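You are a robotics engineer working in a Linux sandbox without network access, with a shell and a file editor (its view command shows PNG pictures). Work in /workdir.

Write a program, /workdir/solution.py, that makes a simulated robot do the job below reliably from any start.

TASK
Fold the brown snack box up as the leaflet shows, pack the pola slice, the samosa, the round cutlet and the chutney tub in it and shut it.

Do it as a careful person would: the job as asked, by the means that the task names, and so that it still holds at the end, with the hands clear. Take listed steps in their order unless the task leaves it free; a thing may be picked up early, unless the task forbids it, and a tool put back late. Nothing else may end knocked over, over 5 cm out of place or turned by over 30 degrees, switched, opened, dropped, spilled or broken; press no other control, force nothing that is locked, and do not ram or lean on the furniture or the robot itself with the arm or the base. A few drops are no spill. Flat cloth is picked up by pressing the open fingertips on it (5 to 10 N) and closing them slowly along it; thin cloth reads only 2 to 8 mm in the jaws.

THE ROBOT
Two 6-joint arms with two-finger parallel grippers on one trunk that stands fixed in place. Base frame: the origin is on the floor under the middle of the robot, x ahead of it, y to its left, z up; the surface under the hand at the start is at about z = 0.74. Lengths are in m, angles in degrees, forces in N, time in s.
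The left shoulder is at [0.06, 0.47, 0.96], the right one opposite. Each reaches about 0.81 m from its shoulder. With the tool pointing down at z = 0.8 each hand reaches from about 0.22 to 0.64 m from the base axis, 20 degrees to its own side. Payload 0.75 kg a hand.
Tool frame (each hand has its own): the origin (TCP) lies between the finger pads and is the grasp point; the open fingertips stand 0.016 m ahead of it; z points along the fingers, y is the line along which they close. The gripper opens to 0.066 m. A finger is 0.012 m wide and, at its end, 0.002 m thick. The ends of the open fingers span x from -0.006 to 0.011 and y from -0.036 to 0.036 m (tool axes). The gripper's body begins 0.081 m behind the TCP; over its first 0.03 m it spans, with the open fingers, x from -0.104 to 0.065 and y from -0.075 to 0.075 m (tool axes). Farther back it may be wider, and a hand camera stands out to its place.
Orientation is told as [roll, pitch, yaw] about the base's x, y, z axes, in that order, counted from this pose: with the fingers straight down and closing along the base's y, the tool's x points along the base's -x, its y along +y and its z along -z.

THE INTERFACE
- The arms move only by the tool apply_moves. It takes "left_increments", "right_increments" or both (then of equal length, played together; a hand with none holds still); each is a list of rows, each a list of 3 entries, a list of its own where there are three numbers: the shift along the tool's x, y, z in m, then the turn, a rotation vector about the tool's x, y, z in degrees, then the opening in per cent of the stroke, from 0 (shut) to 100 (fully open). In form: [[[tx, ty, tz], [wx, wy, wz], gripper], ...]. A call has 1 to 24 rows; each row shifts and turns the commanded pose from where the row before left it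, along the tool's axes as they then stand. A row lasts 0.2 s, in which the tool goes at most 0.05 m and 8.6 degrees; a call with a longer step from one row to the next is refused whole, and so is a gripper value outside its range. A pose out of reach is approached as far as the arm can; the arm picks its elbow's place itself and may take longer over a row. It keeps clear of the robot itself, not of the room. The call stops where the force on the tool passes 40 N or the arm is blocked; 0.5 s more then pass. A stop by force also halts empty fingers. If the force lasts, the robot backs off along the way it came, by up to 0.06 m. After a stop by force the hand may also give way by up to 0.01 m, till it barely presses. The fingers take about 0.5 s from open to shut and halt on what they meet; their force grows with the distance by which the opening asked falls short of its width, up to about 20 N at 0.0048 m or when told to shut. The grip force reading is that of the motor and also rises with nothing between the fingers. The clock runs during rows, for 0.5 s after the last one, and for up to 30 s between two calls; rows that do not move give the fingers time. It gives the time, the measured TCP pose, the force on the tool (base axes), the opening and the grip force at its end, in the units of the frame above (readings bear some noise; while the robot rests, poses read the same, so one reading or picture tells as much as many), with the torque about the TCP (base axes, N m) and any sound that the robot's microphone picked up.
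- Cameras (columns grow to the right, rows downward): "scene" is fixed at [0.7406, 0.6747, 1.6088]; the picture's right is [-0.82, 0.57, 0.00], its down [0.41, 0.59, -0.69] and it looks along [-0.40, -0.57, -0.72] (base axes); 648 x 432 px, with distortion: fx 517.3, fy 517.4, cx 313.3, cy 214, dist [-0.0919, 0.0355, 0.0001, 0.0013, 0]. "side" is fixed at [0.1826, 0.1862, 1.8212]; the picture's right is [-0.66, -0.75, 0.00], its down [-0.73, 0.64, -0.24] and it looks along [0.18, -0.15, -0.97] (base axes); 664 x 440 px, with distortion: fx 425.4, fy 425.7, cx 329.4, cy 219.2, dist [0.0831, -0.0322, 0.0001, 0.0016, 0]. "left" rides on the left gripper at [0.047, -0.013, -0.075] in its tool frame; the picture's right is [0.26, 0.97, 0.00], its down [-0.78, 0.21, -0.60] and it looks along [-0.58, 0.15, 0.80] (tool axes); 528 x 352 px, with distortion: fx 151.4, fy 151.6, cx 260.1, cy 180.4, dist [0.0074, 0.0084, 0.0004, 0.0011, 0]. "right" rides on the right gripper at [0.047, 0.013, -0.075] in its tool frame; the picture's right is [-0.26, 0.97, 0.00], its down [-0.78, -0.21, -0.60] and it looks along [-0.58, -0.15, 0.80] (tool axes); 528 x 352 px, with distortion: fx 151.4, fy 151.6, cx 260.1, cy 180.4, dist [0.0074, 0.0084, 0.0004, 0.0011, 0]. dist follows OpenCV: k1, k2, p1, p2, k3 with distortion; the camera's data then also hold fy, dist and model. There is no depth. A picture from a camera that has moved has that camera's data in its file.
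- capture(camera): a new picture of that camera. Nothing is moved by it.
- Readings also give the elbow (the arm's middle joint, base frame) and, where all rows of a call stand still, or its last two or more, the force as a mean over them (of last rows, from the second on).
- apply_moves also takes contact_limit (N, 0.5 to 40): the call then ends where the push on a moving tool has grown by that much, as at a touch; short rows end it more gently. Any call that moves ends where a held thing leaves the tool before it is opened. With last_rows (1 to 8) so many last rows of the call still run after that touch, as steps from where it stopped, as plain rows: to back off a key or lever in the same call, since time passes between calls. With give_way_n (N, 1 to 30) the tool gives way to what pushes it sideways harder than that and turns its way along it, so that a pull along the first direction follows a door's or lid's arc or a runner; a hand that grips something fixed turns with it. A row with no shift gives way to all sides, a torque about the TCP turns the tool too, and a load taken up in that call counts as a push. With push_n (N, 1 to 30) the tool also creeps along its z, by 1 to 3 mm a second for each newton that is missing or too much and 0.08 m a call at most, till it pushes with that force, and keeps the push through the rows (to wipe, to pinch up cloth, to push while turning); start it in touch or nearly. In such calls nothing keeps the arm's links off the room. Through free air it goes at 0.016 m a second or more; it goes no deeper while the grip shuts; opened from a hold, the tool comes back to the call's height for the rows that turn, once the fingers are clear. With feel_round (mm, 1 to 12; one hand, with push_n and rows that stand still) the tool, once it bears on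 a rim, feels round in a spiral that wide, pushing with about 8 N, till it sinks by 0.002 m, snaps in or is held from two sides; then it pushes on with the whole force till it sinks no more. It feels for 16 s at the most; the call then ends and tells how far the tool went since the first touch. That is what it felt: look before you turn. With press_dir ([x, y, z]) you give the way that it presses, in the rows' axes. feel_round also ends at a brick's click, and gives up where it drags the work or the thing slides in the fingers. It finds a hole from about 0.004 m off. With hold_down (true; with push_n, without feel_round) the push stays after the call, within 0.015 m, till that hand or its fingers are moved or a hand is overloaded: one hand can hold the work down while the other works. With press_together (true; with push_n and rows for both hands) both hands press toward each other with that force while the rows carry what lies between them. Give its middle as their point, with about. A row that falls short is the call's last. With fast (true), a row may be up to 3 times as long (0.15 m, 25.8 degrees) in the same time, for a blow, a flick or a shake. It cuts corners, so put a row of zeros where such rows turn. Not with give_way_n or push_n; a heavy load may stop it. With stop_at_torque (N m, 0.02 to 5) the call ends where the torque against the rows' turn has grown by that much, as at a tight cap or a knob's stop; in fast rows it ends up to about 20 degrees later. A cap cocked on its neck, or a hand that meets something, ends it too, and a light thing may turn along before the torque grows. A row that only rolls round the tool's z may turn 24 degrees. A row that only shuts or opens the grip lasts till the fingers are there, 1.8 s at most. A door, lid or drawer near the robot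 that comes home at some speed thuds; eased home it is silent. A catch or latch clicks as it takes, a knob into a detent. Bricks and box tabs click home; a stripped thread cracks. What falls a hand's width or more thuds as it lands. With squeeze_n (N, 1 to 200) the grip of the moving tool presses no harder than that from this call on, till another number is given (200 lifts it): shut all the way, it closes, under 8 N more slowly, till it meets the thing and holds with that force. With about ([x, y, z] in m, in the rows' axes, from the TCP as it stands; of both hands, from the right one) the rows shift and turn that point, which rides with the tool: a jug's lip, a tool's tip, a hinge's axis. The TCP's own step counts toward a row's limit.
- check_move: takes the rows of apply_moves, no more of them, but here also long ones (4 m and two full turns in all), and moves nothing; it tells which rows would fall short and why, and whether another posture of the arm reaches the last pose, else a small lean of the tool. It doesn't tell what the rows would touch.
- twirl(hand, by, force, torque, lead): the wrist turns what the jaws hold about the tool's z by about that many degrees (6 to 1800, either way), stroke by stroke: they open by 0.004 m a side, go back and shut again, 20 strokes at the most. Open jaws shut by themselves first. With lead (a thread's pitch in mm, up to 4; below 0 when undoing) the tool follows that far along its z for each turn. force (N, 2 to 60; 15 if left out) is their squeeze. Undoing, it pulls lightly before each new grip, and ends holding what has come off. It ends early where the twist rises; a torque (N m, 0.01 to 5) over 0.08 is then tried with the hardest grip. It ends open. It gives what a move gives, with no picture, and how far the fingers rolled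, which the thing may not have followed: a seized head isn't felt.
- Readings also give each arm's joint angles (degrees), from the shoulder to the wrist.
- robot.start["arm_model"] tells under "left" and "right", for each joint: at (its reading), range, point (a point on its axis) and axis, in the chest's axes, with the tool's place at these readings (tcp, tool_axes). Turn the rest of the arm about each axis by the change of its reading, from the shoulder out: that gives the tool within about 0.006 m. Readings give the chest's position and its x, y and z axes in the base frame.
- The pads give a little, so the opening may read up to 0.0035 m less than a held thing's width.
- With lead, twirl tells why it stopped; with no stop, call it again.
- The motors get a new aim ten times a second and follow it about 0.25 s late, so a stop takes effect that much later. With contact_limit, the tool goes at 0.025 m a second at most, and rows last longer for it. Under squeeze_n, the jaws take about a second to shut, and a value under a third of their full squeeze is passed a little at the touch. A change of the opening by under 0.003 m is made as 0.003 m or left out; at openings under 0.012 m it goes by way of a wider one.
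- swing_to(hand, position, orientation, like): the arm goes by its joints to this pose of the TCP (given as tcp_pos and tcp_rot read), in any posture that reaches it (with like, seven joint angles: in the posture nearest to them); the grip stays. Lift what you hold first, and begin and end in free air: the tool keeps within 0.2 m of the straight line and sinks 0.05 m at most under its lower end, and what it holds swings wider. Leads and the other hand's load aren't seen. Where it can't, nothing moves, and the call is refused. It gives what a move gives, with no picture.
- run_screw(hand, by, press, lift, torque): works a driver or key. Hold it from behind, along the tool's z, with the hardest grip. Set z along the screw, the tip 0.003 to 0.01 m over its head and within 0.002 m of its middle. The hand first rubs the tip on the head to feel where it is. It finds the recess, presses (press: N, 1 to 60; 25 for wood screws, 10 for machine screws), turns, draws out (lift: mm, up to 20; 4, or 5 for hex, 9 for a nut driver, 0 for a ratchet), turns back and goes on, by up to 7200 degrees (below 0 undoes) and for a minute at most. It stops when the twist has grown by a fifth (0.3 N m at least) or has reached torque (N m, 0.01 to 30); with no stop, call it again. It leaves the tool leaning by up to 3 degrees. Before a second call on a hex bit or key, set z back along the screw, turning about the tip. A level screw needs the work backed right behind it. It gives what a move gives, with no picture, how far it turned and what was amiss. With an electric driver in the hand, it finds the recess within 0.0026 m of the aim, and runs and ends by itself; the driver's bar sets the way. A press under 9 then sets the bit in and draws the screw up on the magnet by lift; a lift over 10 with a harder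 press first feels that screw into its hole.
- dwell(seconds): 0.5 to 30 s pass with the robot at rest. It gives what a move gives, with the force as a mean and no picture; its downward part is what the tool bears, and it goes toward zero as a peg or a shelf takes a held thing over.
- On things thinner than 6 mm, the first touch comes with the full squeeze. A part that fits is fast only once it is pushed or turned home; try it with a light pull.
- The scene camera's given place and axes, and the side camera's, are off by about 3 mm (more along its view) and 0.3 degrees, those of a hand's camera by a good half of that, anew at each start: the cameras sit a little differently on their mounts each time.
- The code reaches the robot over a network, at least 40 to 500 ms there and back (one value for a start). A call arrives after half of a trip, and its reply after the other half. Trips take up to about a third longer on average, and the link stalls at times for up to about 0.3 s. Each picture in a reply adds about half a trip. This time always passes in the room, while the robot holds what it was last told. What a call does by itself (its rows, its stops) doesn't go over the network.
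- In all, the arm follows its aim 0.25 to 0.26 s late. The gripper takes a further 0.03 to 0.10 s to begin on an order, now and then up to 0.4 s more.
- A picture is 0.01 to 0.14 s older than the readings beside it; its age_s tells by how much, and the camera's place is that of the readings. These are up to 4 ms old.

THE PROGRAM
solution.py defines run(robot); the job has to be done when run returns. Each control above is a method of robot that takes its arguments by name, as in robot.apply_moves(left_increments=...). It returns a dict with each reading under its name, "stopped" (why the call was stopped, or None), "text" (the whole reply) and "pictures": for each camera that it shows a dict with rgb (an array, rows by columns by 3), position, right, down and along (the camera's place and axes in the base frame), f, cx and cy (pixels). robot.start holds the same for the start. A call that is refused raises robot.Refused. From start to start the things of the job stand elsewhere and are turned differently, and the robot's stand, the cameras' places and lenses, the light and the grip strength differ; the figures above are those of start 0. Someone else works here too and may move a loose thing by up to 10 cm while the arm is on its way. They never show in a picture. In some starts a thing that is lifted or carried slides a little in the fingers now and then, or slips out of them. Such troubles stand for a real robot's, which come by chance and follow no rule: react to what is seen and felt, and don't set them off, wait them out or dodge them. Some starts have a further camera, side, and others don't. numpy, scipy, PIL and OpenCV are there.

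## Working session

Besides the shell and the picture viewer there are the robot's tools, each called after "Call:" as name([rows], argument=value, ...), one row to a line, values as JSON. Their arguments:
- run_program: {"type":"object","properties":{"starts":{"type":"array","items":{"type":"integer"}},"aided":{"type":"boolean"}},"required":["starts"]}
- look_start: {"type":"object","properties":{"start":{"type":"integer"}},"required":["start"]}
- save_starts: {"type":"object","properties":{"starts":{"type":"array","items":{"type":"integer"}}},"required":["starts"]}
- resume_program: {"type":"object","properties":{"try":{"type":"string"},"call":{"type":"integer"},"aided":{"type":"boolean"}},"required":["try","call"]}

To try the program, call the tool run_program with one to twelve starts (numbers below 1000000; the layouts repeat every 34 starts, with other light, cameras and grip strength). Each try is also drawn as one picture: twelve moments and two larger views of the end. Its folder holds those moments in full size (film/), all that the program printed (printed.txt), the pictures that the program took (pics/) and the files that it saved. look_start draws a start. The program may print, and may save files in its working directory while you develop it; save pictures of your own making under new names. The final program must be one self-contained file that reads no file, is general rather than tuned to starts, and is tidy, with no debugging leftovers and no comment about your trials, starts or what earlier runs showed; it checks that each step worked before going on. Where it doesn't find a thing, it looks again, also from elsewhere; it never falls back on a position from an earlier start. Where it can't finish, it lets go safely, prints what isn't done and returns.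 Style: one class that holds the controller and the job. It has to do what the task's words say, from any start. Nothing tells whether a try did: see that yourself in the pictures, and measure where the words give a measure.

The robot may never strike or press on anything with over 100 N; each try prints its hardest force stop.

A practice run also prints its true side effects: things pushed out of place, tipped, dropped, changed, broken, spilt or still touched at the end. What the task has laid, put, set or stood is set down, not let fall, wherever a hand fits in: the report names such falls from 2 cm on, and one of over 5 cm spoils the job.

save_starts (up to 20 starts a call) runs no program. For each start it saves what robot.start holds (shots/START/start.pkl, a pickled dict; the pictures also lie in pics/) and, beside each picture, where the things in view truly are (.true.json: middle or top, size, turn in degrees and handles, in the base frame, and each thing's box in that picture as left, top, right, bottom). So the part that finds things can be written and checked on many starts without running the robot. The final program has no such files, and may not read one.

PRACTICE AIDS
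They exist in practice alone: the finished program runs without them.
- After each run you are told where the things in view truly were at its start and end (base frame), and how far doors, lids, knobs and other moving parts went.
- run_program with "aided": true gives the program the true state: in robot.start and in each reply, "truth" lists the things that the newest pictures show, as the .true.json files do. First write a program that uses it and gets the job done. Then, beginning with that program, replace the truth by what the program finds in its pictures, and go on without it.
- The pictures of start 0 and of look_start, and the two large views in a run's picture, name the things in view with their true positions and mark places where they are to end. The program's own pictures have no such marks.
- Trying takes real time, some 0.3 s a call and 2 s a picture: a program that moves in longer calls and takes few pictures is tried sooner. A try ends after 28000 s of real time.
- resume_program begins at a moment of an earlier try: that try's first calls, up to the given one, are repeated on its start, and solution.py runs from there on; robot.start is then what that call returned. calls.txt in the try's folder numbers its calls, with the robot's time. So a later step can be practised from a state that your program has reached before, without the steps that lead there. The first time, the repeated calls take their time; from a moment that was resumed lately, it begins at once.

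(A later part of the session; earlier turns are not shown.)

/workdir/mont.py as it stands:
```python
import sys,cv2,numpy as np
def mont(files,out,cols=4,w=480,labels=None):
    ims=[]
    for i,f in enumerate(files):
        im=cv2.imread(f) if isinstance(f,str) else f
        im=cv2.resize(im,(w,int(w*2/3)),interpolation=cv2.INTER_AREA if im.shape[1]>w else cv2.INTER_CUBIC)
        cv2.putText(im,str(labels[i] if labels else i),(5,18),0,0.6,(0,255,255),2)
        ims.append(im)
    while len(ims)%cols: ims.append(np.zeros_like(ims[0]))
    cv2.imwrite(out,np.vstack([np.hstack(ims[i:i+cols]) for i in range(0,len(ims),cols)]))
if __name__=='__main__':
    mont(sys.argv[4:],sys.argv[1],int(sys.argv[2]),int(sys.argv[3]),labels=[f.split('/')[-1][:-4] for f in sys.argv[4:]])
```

View /workdir/v/m.png

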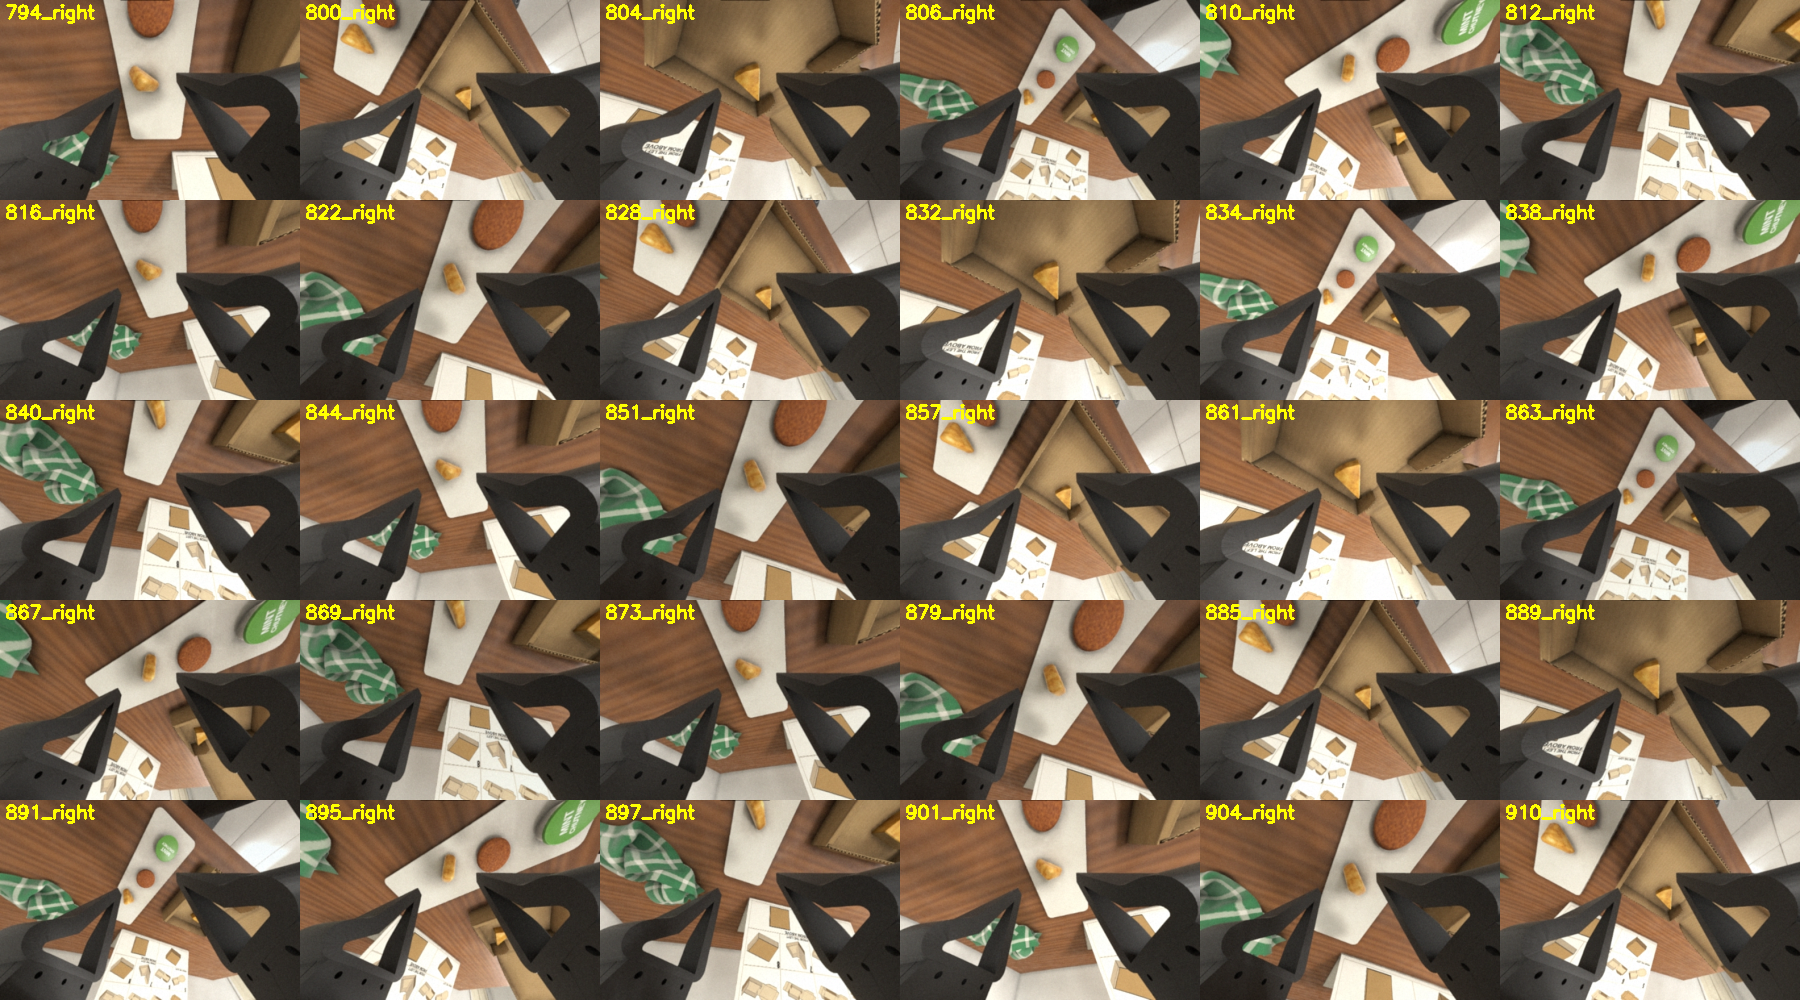

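```bash
cd /workdir; python3 mont.py v/m.png 5 360 $(ls runs/161_start2054/pics/*_right.png | sort -t/ -k4 -n | tail -52 | head -10) $(ls runs/161_start2055/pics/*_right.png | sort -t/ -k4 -n | awk -F/ '$4+0>860' | head -15); awk '$1>=660 && $1<=730' runs/161_start2054/calls.txt | awk '{printf "%s%s@%d ", $1, substr($4,1,1), $2}'; echo; awk '$1>=820 && $1<=920' runs/161_start2055/calls.txt | awk '{printf "%s%s@%d ", $1, substr($4,1,1), $2}'
```

```text
660a@1298 661a@1301 662a@1305 663a@1308 664c@1308 665c@1309 666a@1314 667a@1317 668c@1317 669a@1323 670a@1325 671a@1329 672c@1329 673c@1330 674c@1331 675a@1336 676a@1341 677c@1341 678a@1348 679a@1349 680a@1350 681a@1351 682a@1353 683a@1354 684a@1355 685c@1355 686a@1359 687a@1363 688c@1363 689c@1364 690a@1368 691c@1368 692c@1369 693c@1370 694a@1373 695c@1373 696a@1380 697a@1381 698a@1382 699a@1383 700a@1385 701a@1386 702c@1386 703a@1388 704a@1389 705a@1390 706a@1391 707a@1393 708a@1394 709a@1395 710a@1400 711a@1402 712a@1403 713a@1406 714a@1407 715c@1408 716a@1409 717a@1411 718a@1412 719a@1413 720a@1414 721a@1415 722a@1417 723a@1419 724a@1422 725a@1427 726c@1428 727c@1429 728c@1429 729a@1431 730c@1432 
820a@1405 821c@1405 822c@1406 823c@1406 824a@1409 825c@1410 826c@1410 827c@1410 828a@1414 829c@1414 830c@1415 831c@1415 832a@1417 833c@1417 834a@1423 835a@1424 836c@1424 837a@1425 838a@1426 839a@1427 840a@1428 841a@1429 842a@1431 843a@1435 844a@1436 845a@1438 846a@1441 847a@1442 848c@1442 849a@1444 850a@1447 851a@1448 852a@1449 853a@1450 854a@1451 855a@1452 856a@1453 857a@1454 858a@1456 859a@1458 860a@1460 861a@1463 862a@1466 863c@1466 864c@1467 865a@1471 866c@1471 867c@1472 868c@1472 869a@1475 870c@1476 871c@1476 872c@1476 873a@1480 874c@1480 875c@1481 876c@1481 877a@1483 878c@1484 879a@1489 880a@1490 881c@1490 882a@1491 883a@1492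 884a@1493 885a@1494 886a@1496 887a@1500 888a@1501 889a@1502 890a@1506 891a@1506 892c@1507 893a@1508 894a@1509 895a@1510 896a@1511 897a@1512 898a@1514 899a@1516 900a@1518 901a@1524 902c@1524 903c@1525 904c@1525 905a@1528 906c@1528 907c@1529 908c@1529 909a@1531 910c@1532 911a@1534 912c@1534 913c@1535 914c@1535 915a@1538 916c@1538 917a@1541 918a@1542 919c@1542 920a@1545 
```

View /workdir/v/m.png

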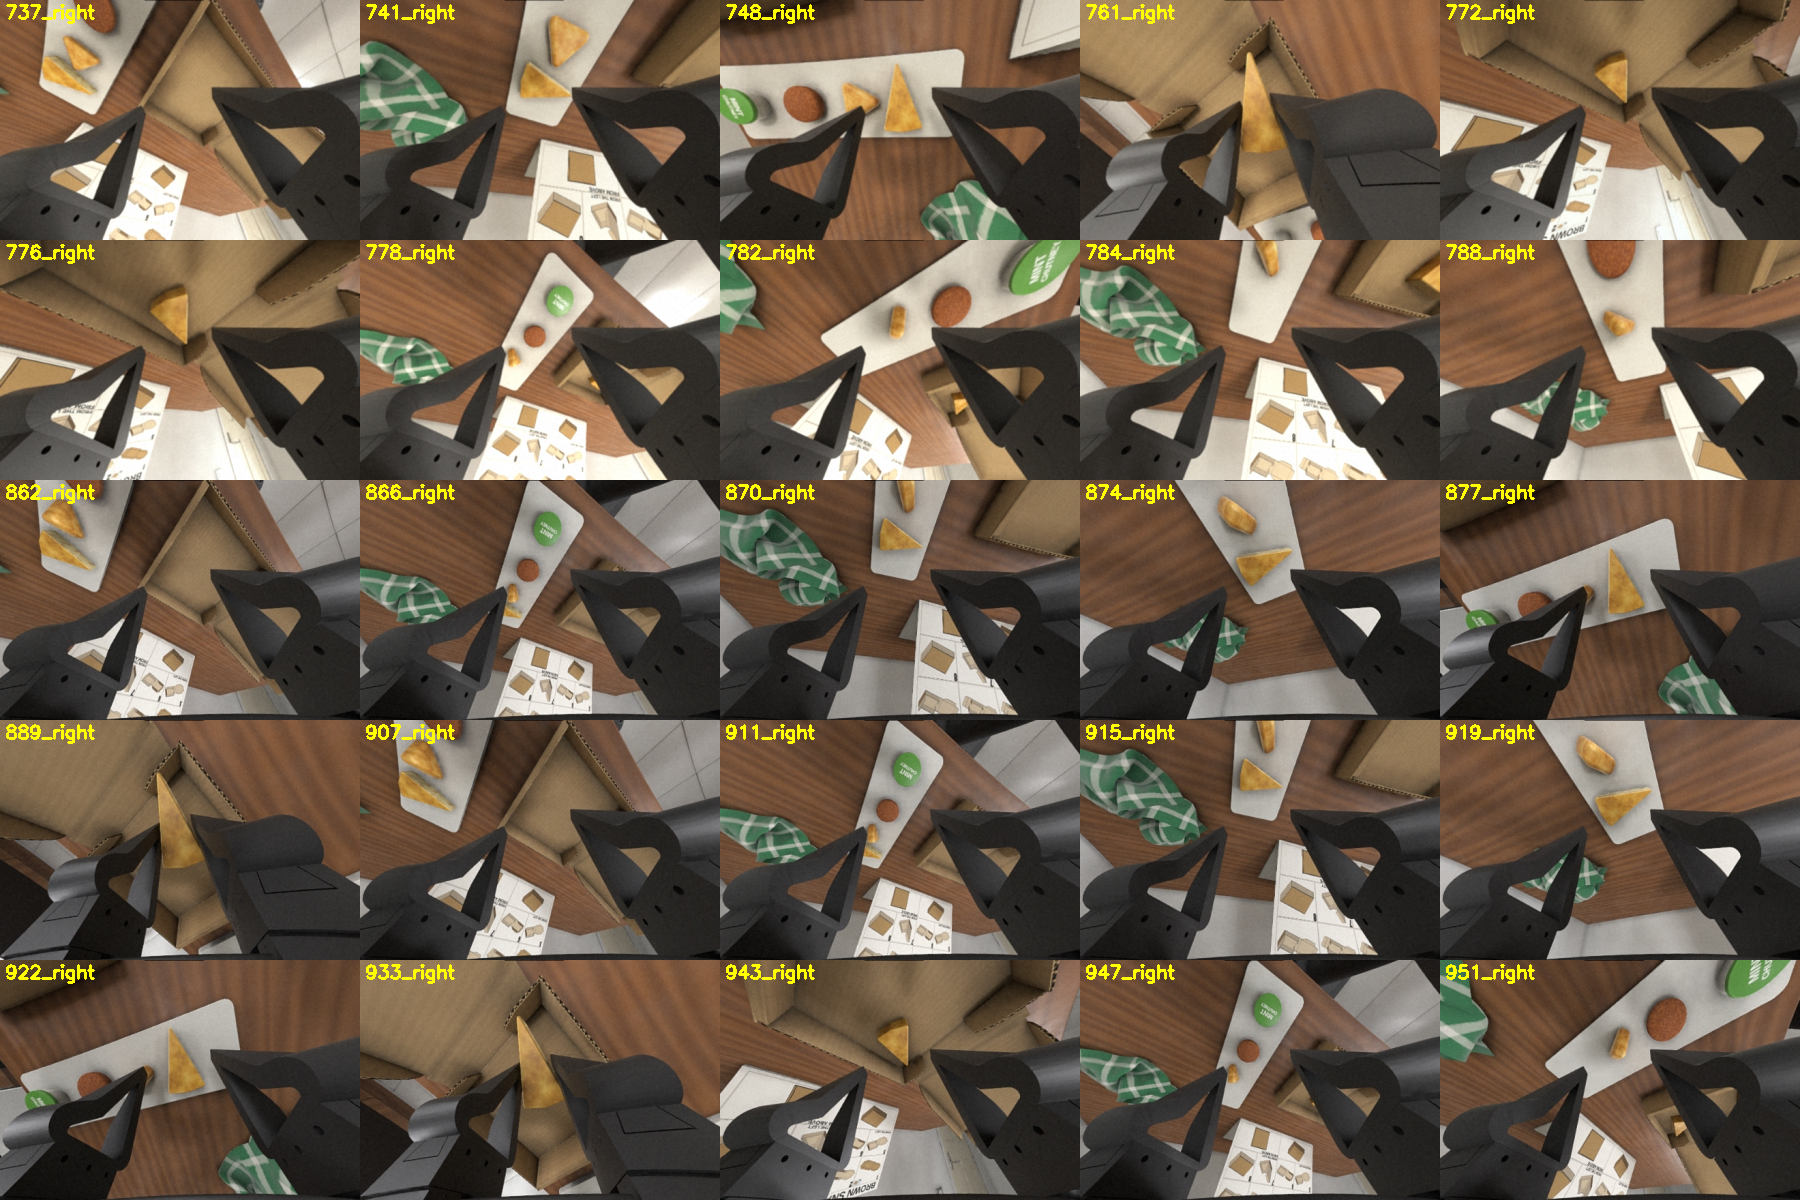

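```bash
cd /workdir; python3 mont.py v/m.png 4 440 $(ls runs/161_start2055/pics/*_right.png | sort -t/ -k4 -n | awk -F/ '$4+0>740 && $4+0<863' | tail -12); awk '$1>=735 && $1<=826' runs/161_start2055/calls.txt | awk '{printf "%s%s@%d ", $1, substr($4,1,1), $2}'
```

```text
735a@1275 736a@1276 737a@1277 738a@1280 739a@1281 740c@1282 741a@1283 742a@1286 743a@1287 744a@1288 745a@1289 746a@1290 747a@1291 748a@1292 749a@1294 750a@1296 751a@1298 752a@1301 753a@1305 754c@1305 755c@1305 756a@1309 757c@1309 758c@1310 759c@1311 760a@1314 761c@1314 762c@1315 763c@1315 764a@1319 765c@1319 766c@1319 767c@1320 768a@1322 769c@1322 770a@1327 771a@1328 772c@1329 773a@1330 774a@1331 775a@1336 776a@1337 777a@1339 778a@1342 779a@1343 780c@1343 781a@1345 782a@1348 783a@1349 784a@1350 785a@1351 786a@1352 787a@1353 788a@1354 789a@1355 790a@1357 791a@1359 792a@1361 793a@1363 794a@1367 795c@1367 796c@1368 797a@1371 798c@1372 799c@1373 800c@1373 801a@1376 802c@1376 803c@1377 804c@1377 805a@1381 806c@1381 807c@1381 808c@1382 809a@1384 810c@1385 811a@1390 812a@1391 813c@1391 814a@1392 815a@1394 816a@1396 817a@1400 818c@1401 819c@1401 820a@1405 821c@1405 822c@1406 823c@1406 824a@1409 825c@1410 826c@1410 
```

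View /workdir/v/m.png

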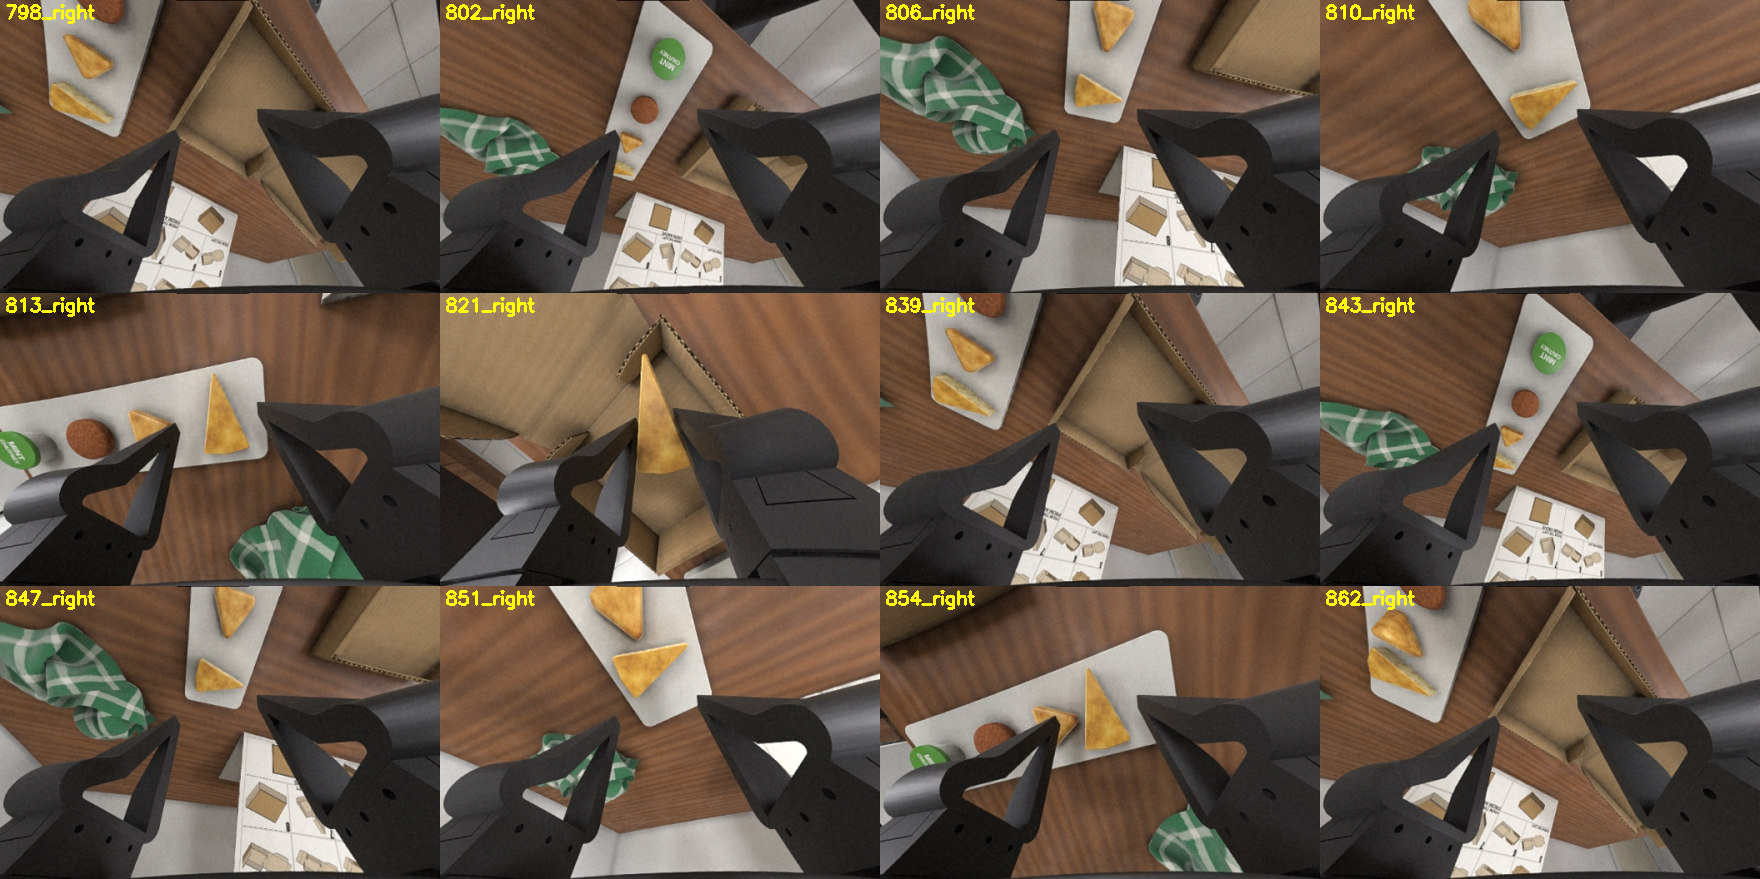

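```bash
cd /workdir; grep -n "def crease_top" -B45 -A135 src/e_fold.py
```

```text
205-        """Take a hand that presses on something back along its fingers."""
206-        p, R = self.aimed(hand)
207-        if self.arms[hand].load.any():
208-            self.follow(hand, [dict(load=np.zeros(6), rows=2), dict(p=p - 0.03 * R[:, 2]), dict(p=p - 0.09 * R[:, 2])],
209-                        speed=0.1)
210-
211-    def lift_front(self):
212-        """Lift the front wall with one fingertip: first by the edge of its flange, then from deeper under that."""
213-        def stroke(style, wall, depth, force=0.0, off=0.0, up=0.0):
214-            crease, inner = crease_frame(self.box, 'front'), self.box['inner'] + 4.5 * force
215-            R, t = panel_frames(dict(self.box, front=wall, top=2.5 * force, inner=inner))['inner']
216-            down = -turn(crease.axis, max(70, wall + 2.5 * force + inner)) @ crease.out
217-            point = t + R @ [0, -0.2025, -CARD / 2] + depth * down + off * crease.out + up * Z
218-            return dict(pressing(tip_at(point, jaws_across(crease, -20, *style), style[0] * STROKE / 2), point,
219-                                 force * turn(crease.axis, 30) @ R[:, 2]), opening=STROKE)
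220-
221-        def way(*style):
222-            wall = self.box['front']
223-            return ([stroke(style, wall, reach, 0, 0.012, up) for up in (0.07, 0.02, 0)]
224-                    + [stroke(style, wall, reach), dict(stroke(style, wall, reach, 1.5), rows=3)]
225-                    + [stroke(style, angle, reach, 3.5) for angle in np.linspace(wall, 42, 5)[1:]]
226-                    + [stroke(style, 28, reach, 1.5), stroke(style, 24, reach, 0, 0.01),
227-                       stroke(style, 20, reach, 0, 0.02, 0.02), stroke(style, 20, deep, 0, 0.018)]
228-                    + [stroke(style, angle, deep, min(3.5, (angle - 20) / 6)) for angle in np.linspace(20, 88, 8)])
229-
230-        hand, deep = 'right', 0.022
231-        reach = np.clip(0.0465 * np.sin(np.radians(self.box['front'] + self.box['inner'])) - 0.002, 0.006, 0.014)
232-        style = self.style(hand, way)
233-        if style is None:
234-            raise Failure('the front wall is out of reach')
235-        self.approach(hand, way(*style)[0])
236-        stops = way(*style)
237-        self.may_be('front', 0, 60, 2)
238-        self.follow(hand, stops[1:3], speed=0.08)
239-        self.settle(hand)
240-        self.trace(hand, f'under {style} {reach * 1000:.0f}')
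241-        self.follow(hand, stops[3:13], speed=0.06)
242-        self.trace(hand, 'deep')
243-        self.follow(hand, stops[13:] + [dict(rows=10)], speed=0.06)
244-        self.trace(hand, 'lifted')
245-        self.follow(hand, [stroke(style, 70, deep, 1.5), stroke(style, 50, 0.016), stroke(style, 50, 0.016, 0, 0.012),
246-                           stroke(style, 50, 0.016, 0, 0.012, 0.04)], speed=0.1)
247-        self.trace(hand, 'off')
248-        self.look(hand)
249-
250:    def crease_top(self, depth=0.005, last=(15, 103)):
251-        """Clamp the flange together with the narrow top of the front wall, and bend the crease below that."""
252-        def grip(wall, slope, flip, lean, out=0.0, opening=CARD, effort=0.0):
253-            crease = crease_frame(self.box, 'front')
254-            hinge, way = in_plane(crease, 0.048, 0, wall), turn(crease.axis, slope) @ crease.out
255-            pose = tip_at(hinge + out * way, jaws_across(crease, slope - 90, flip, lean),
256-                          flip * min(opening - CARD, 0.04) / 2)
257-            bend = effort * 0.27
258-            force = (np.clip(0.007 * (wall - start), -0.25, 0.25) - bend) / 0.048 * turn(crease.axis, wall) @ crease.up
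259-            load = pressing(pose, hinge, force)['load'] + np.r_[0, 0, 0, bend * crease.axis]
260-            return dict(pose, load=load, opening=opening)
261-
262-        hand, start = 'right', self.box['front']
263-        slope = start + self.box['inner']
264-        style = self.style(hand, lambda *style: [grip(start, slope, *style, 0.065), grip(start, slope, *style),
265-                                                 grip(*last, *style)])
266-        if style is None:
267-            raise Failure('the front wall is out of reach')
268-        self.approach(hand, grip(start, slope, *style, 0.065, STROKE))
269-        self.unsure['front'] = [dict(front=wall, top=top) for wall in range(15, 61, 3) for top in range(0, 67, 6)]
270-        self.follow(hand, [grip(start, slope, *style, -depth, STROKE)], speed=0.08)
271-        self.settle(hand)
272-        self.trace(hand, f'around {style}')
273-        self.follow(hand, [grip(start, slope, *style, -depth, opening) for opening in np.linspace(0.043, CARD, 7)]
274-                    + [dict(opening=0, rows=3)], squeeze_n=200)
275-        self.trace(hand, 'clamp')
276-        for part in np.array_split(np.linspace(0, 1, 13)[1:], 6):
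277-            self.follow(hand, [dict(grip(start + t * t * (last[0] - start), slope + t * (last[1] - slope), *style,
278-                                         -depth * (1 - t), CARD, min(1, 5 * t)), opening=0) for t in part], speed=0.05)
279-            self.trace(hand, f'lower {part[-1]:.2f}')
280-        self.follow(hand, [dict(rows=12)])
281-        self.trace(hand, 'dwell')
282-        self.follow(hand, [dict(grip(40, 100, *style), opening=0)], speed=0.05)
283-        self.let_go(hand, STROKE, 0.065)
284-        self.trace(hand, 'off')
285-        self.look(hand)
286-
287-    def roll_front(self):
288-        """Push the front wall up by its flange and fold that in over the ears.
289-
290-        A first stroke close to the wall bends the crease below the narrow top, a second one that of the flange."""
291-        def on_flange(wall, top, inner, lever):
292-            R, t = panel_frames(dict(self.box, front=wall, top=top, inner=inner))['inner']
293-            return t + R @ [0, -0.156 - lever, -CARD / 2], R[:, 2]
294-
295-        def raised(share, flip, lean, off=0.0, up=0.0):
296-            """The inner fingertip on the flange, this far on the way to the upright wall."""
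297-            crease, wall = crease_frame(self.box, 'front'), self.box['front']
298-            point, normal = on_flange(wall + share * (89 - wall), 45 + 13 * share, free() - 45 + 6 * share, 0.019)
299-            point = point - off * normal + up * Z
300-            tool = jaws_across(crease, np.interp(share, [0.3, 0.7], [-26, -34]), flip, lean)
301-            force = 5 * share * turn(crease.axis, -20) @ normal
302-            return dict(pressing(tip_at(point, tool, -flip * 0.027), point, force), opening=0.054)
303-
304-        def rolled(total, lever, force, flip, lean):
305-            """The inner fingertip on the flange, folded this far from the upright wall, which the outer one props."""
306-            crease, top = crease_frame(self.box, 'front'), np.interp(total, [80, 125], [60, 92])
307-            inner, normal = on_flange(89, top, total - top, lever)
308-            span = in_plane(crease, min(0.038, (inner - crease.hinge)[2]), -CARD / 2, 89) - inner
309-            tilt = max(-34, np.degrees(np.arctan2(span[2], span @ crease.out)))
310-            opening = np.linalg.norm(span) + np.interp(total, [122, 130], [0.003, 0])
311-            pose = tip_at(inner, jaws_across(crease, tilt, flip, lean), -flip * opening / 2)
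312-            prop = max(2.5, (0.24 - np.cross(inner - crease.hinge, force * normal) @ crease.axis) / 0.038)
313-            load = (pressing(pose, inner, force * normal)['load']
314-                    + pressing(pose, in_plane(crease, 0, 0.038), -prop * crease.out)['load'])
315-            return dict(pose, load=load, opening=opening - 0.0025)
316-
317-        def free():
318-            return self.box['top'] + self.box['inner']
319-
320-        def way(*style):
321-            first = np.linspace(min(free() + 28, 125), np.clip(free() + 62, 122, 146), 4)
322-            second = np.linspace(np.clip(free() + 30, 90, 125), 146, 7)
323-            return ([raised(0, *style, 0.01, up) for up in (0.03, 0)]
324-                    + [raised(share, *style) for share in np.linspace(0, 0.8, 6)]
325-                    + [rolled(min(free() + 16, 120), 0.021, 3, *style)]
326-                    + [rolled(total, 0.023, 8, *style) for total in first]
327-                    + [rolled(second[0], lever, 3, *style) for lever in (0.025, 0.036)]
328-                    + [rolled(total, 0.037, np.interp(total, [135, 155], [6, 0]), *style) for total in second[1:]])
329-
330-        hand = 'right'
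331-        style = self.style(hand, lambda *style: way(*style) + [
332-            self.astride_front(8, *style), self.astride_front(0, *style), self.astride_front(0, *style, 0.06)])
333-        if style is None:
334-            raise Failure('the front wall is out of reach')
335-        self.approach(hand, way(*style)[0])
336-        stops = way(*style)
337-        self.unsure['front'] = HALF_ROLLED
338-        self.follow(hand, stops[1:2], speed=0.08)
339-        self.settle(hand)
340-        for stop in stops[2:]:
341-            self.keep_on(hand, stop, squeeze_n=200)
342-            self.trace(hand, f'roll {stop["opening"] * 1000:.0f}')
343-            if (self.pose(hand)[0] - stop['p']) @ crease_frame(self.box, 'front').out > 0.011:
344-                break
345-        else:
346-            self.seat_tabs(style)
347-        self.follow(hand, [dict(opening=max(0.03, self.reading[hand + '_opening'] + 0.008), rows=3),
348-                           self.astride_front(0, *style), dict(self.astride_front(0, *style, 0.02), opening=STROKE),
349-                           self.astride_front(0, *style, 0.06)], speed=0.08)
350-        self.trace(hand, 'off')
351-        if self.clicks:
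352-            self.box, self.unsure = dict(self.box, **LOCKED), {}
353-        self.look(hand)
354-
355-    def astride_front(self, tilt, flip, lean, up=0.0):
356-        """The jaws on both sides of the rolled front wall, tilted inward."""
357-        crease = crease_frame(self.box, 'front')
358-        R = jaws_across(crease, tilt, flip, lean)
359-        return dict(tip_at(in_plane(crease, -0.0045, 0.033 + up) + 0.015 * R[:, 2], R), load=np.zeros(6))
360-
361-    def seat_tabs(self, style):
362-        """Pinch the rolled wall shut and rock the jaws: outward eases its tabs over the base, inward drags them down.
363-
364-        Once the tabs have caught, the wall no longer springs apart under a light grip."""
365-        def work(*stops, squeeze=200):
366-            for stop in stops:
367-                self.keep_on(hand, dict(stop, load=load), squeeze_n=squeeze)
368-                self.trace(hand, 'pinch')
369-            return self.reading[hand + '_opening']
370-
371-        hand, load = 'right', np.zeros(6)
372-        inward, outward = (dict(self.astride_front(tilt, *style), rows=6) for tilt in (8, -3))
373-        for _ in range(8):
374-            width = work(dict(inward, opening=0.024, rows=3), dict(opening=0, rows=3), outward)
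375-            too_high = self.pose(hand)[0][2] - self.aimed(hand)[0][2]
376-            load = load - np.r_[np.clip(700 * too_high, 0, 4) * Z, 0, 0, 0]
377-            if width < 0.006:
378-                return
379-            if width < 0.011:
380-                self.unsure['front'] = HALF_ROLLED + ROLLED
381-                work(inward)
382-                if self.clicks or work(dict(opening=0.022, rows=3), dict(opening=0, rows=6), squeeze=3) < 0.0115:
383-                    return
384-
385-    def press_front(self):
```

```bash
cd /workdir; grep -n "def posture" -A62 src/c_arm.py; grep -n "def hand_gap" -B3 -A28 src/*.py | cut -d- -f3- ; awk '$1>=615 && $1<=665' runs/161_start2054/calls.txt | awk '{printf "%s%s@%d ", $1, substr($4,1,1), $2}'
```

```text
72:def posture(arm, p, R, bend=22):
73-    """Joint readings for a pose with the elbow up, or None where it is out of reach or meets the robot."""
74-    wrist = p - 0.2 * R[:, 2] - arm.points[1]
75-    seed = np.array([arm.axes[0, 2] * np.arctan2(wrist[1], wrist[0]), 0.5, 1.2, 0, 1.5, 0])
76-    _, facing, J, _ = forward(arm, seed)
77-    seed[5] = np.arctan2(np.cross(facing[:, 1], R[:, 1]) @ J[3:, 5], facing[:, 1] @ R[:, 1])
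78-    q, miss = joints_for(arm, p, R, seed)
79-    return q if miss < 0.001 and allowed(arm, q, p, R, bend) else None
80-
81-
82-def track(arm, poses, bend=22):
83-    """Joint readings along straight lines through poses, or None where the arm cannot follow them."""
84-    joints = [posture(arm, poses[0]['p'], poses[0]['R'], bend)]
85-    if joints[0] is None:
86-        return None
87-    for first, second in zip(poses, poses[1:]):
88-        shift, twist = second['p'] - first['p'], rotvec(second['R'] @ first['R'].T)
89-        count = int(max(np.linalg.norm(shift) / 0.05, np.linalg.norm(twist) / 0.16)) + 1
90-        for t in np.arange(1, count + 1) / count:
91-            p, R = first['p'] + t * shift, spin(t * twist) @ first['R']
92-            q, miss = joints_for(arm, p, R, joints[-1])
93-            if miss > 0.001 or abs(q - joints[-1]).max() > 0.7 or not allowed(arm, q, p, R, bend):
94-                return None
95-            joints.append(q)
96-    return np.array(joints)
97-
98-
99-def give(arm, q, load):
100-    """How far the joints yield to their own weight and to a force and torque that the tool exerts."""
101-    _, R, J, points = forward(arm, q)
102-    centres = np.array([(points[1] + points[2]) / 2, (points[2] + points[3]) / 2, points[4],
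103-                        points[4] + R @ [-0.02, 0, 0.11]])
104-    weights = np.outer([0.45, 0.4, 0.25, 0.42], -9.8 * Z)
105-    sag = [np.cross(centres[first:] - points[j], weights[first:]).sum(0) @ J[3:, j]
106-           for j, first in enumerate((0, 0, 1, 2, 3, 3))]
107-    return (sag - J.T @ load) / STIFFNESS
108-
109-
110-def cross_matrix(v):
111-    """The matrix that takes the cross product of v with a vector."""
112-    return np.cross(np.eye(3), v)
113-
114-
HAND_FACES = ConvexHull(np.r_[HAND, HAND * [0.7, 1, 1] - 0.06 * Z]).equations


src/a_geom.py:190:def hand_gap(pose, opening, points):
    """About how far the nearest of these points is from the fingers and the gripper's body."""
    local = (points - pose['p']) @ pose['R']
    folded = np.c_[local[:, 0], abs(local[:, 1]) - opening / 2, local[:, 2]]
    return min((where @ faces[:, :3].T + faces[:, 3]).max(1).min()
               for where, faces in ((folded, FINGER_FACES), (local, HAND_FACES)))


def crease_frame(box, name, along=0.0):
    """A point on a crease, the ways out from it, along it and up from its parent, and its flap's length and angle."""
    panel = PANELS[name]
    R, t = panel_frames(box)[panel['parent']]
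    return SimpleNamespace(hinge=t + R @ (panel['crease'] + along * panel['axis']), out=R @ panel['out'],
                           axis=R @ panel['axis'], up=R[:, 2], angle=box[name],
                           length=((panel['outline'] - panel['crease']) @ panel['out']).max())


def in_plane(crease, out, up, angle=0.0):
    """A point across a crease, turned about it with the flap."""
    return crease.hinge + turn(crease.axis, angle) @ (out * crease.out + up * crease.up)


def jaws_across(crease, tilt, flip, lean):
    """Tool axes with the jaws closing across a crease, tilted inward about it and leaning along it."""
    across = turn(crease.axis, tilt) @ crease.out
    along = turn(across, lean) @ turn(crease.axis, tilt) @ -crease.up
    return np.array([np.cross(flip * across, along), flip * across, along]).T


615a@1206 616a@1207 617a@1208 618a@1209 619a@1212 620a@1213 621a@1214 622a@1221 623a@1225 624a@1227 625a@1229 626c@1230 627c@1230 628c@1231 629a@1234 630a@1235 631c@1236 632a@1237 633a@1238 634a@1240 635a@1241 636a@1242 637a@1244 638a@1245 639a@1247 640a@1249 641a@1250 642a@1252 643a@1255 644a@1257 645a@1259 646a@1261 647c@1262 648c@1262 649c@1263 650a@1268 651a@1272 652c@1272 653a@1274 654a@1276 655a@1280 656a@1281 657c@1282 658a@1288 659a@1294 660a@1298 661a@1301 662a@1305 663a@1308 664c@1308 665c@1309 
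```

```bash
cd /workdir; python3 mont.py v/m.png 5 380 $(ls runs/161_start2062/pics/*_right.png | sort -t/ -k4 -n | awk -F/ '$4+0>300' | head -20); awk '$1>=300 && $1<=560' runs/161_start2062/calls.txt | awk '{printf "%s%s ", $1, substr($4,1,1)}' | sed 's/[0-9]*a /./g'
```

```text
300c 301c ..304c ...........316c 317c 318c ..321c .........331c 332c 333c .335c ...339c ..342c 343c 344c ...348c .........358c 359c 360c ....365c ...369c ..372c 373c 374c ....379c .............393s ...397s .399c 400c .402c ..405c ....410c .....................................448c .....454c 455c .457c ..460c ....465c ...........................493c .....499c 500c .502c ..505c ....510c ............................539c 540c 541c .....547c 548c .550c ..553c ....558c ..
```

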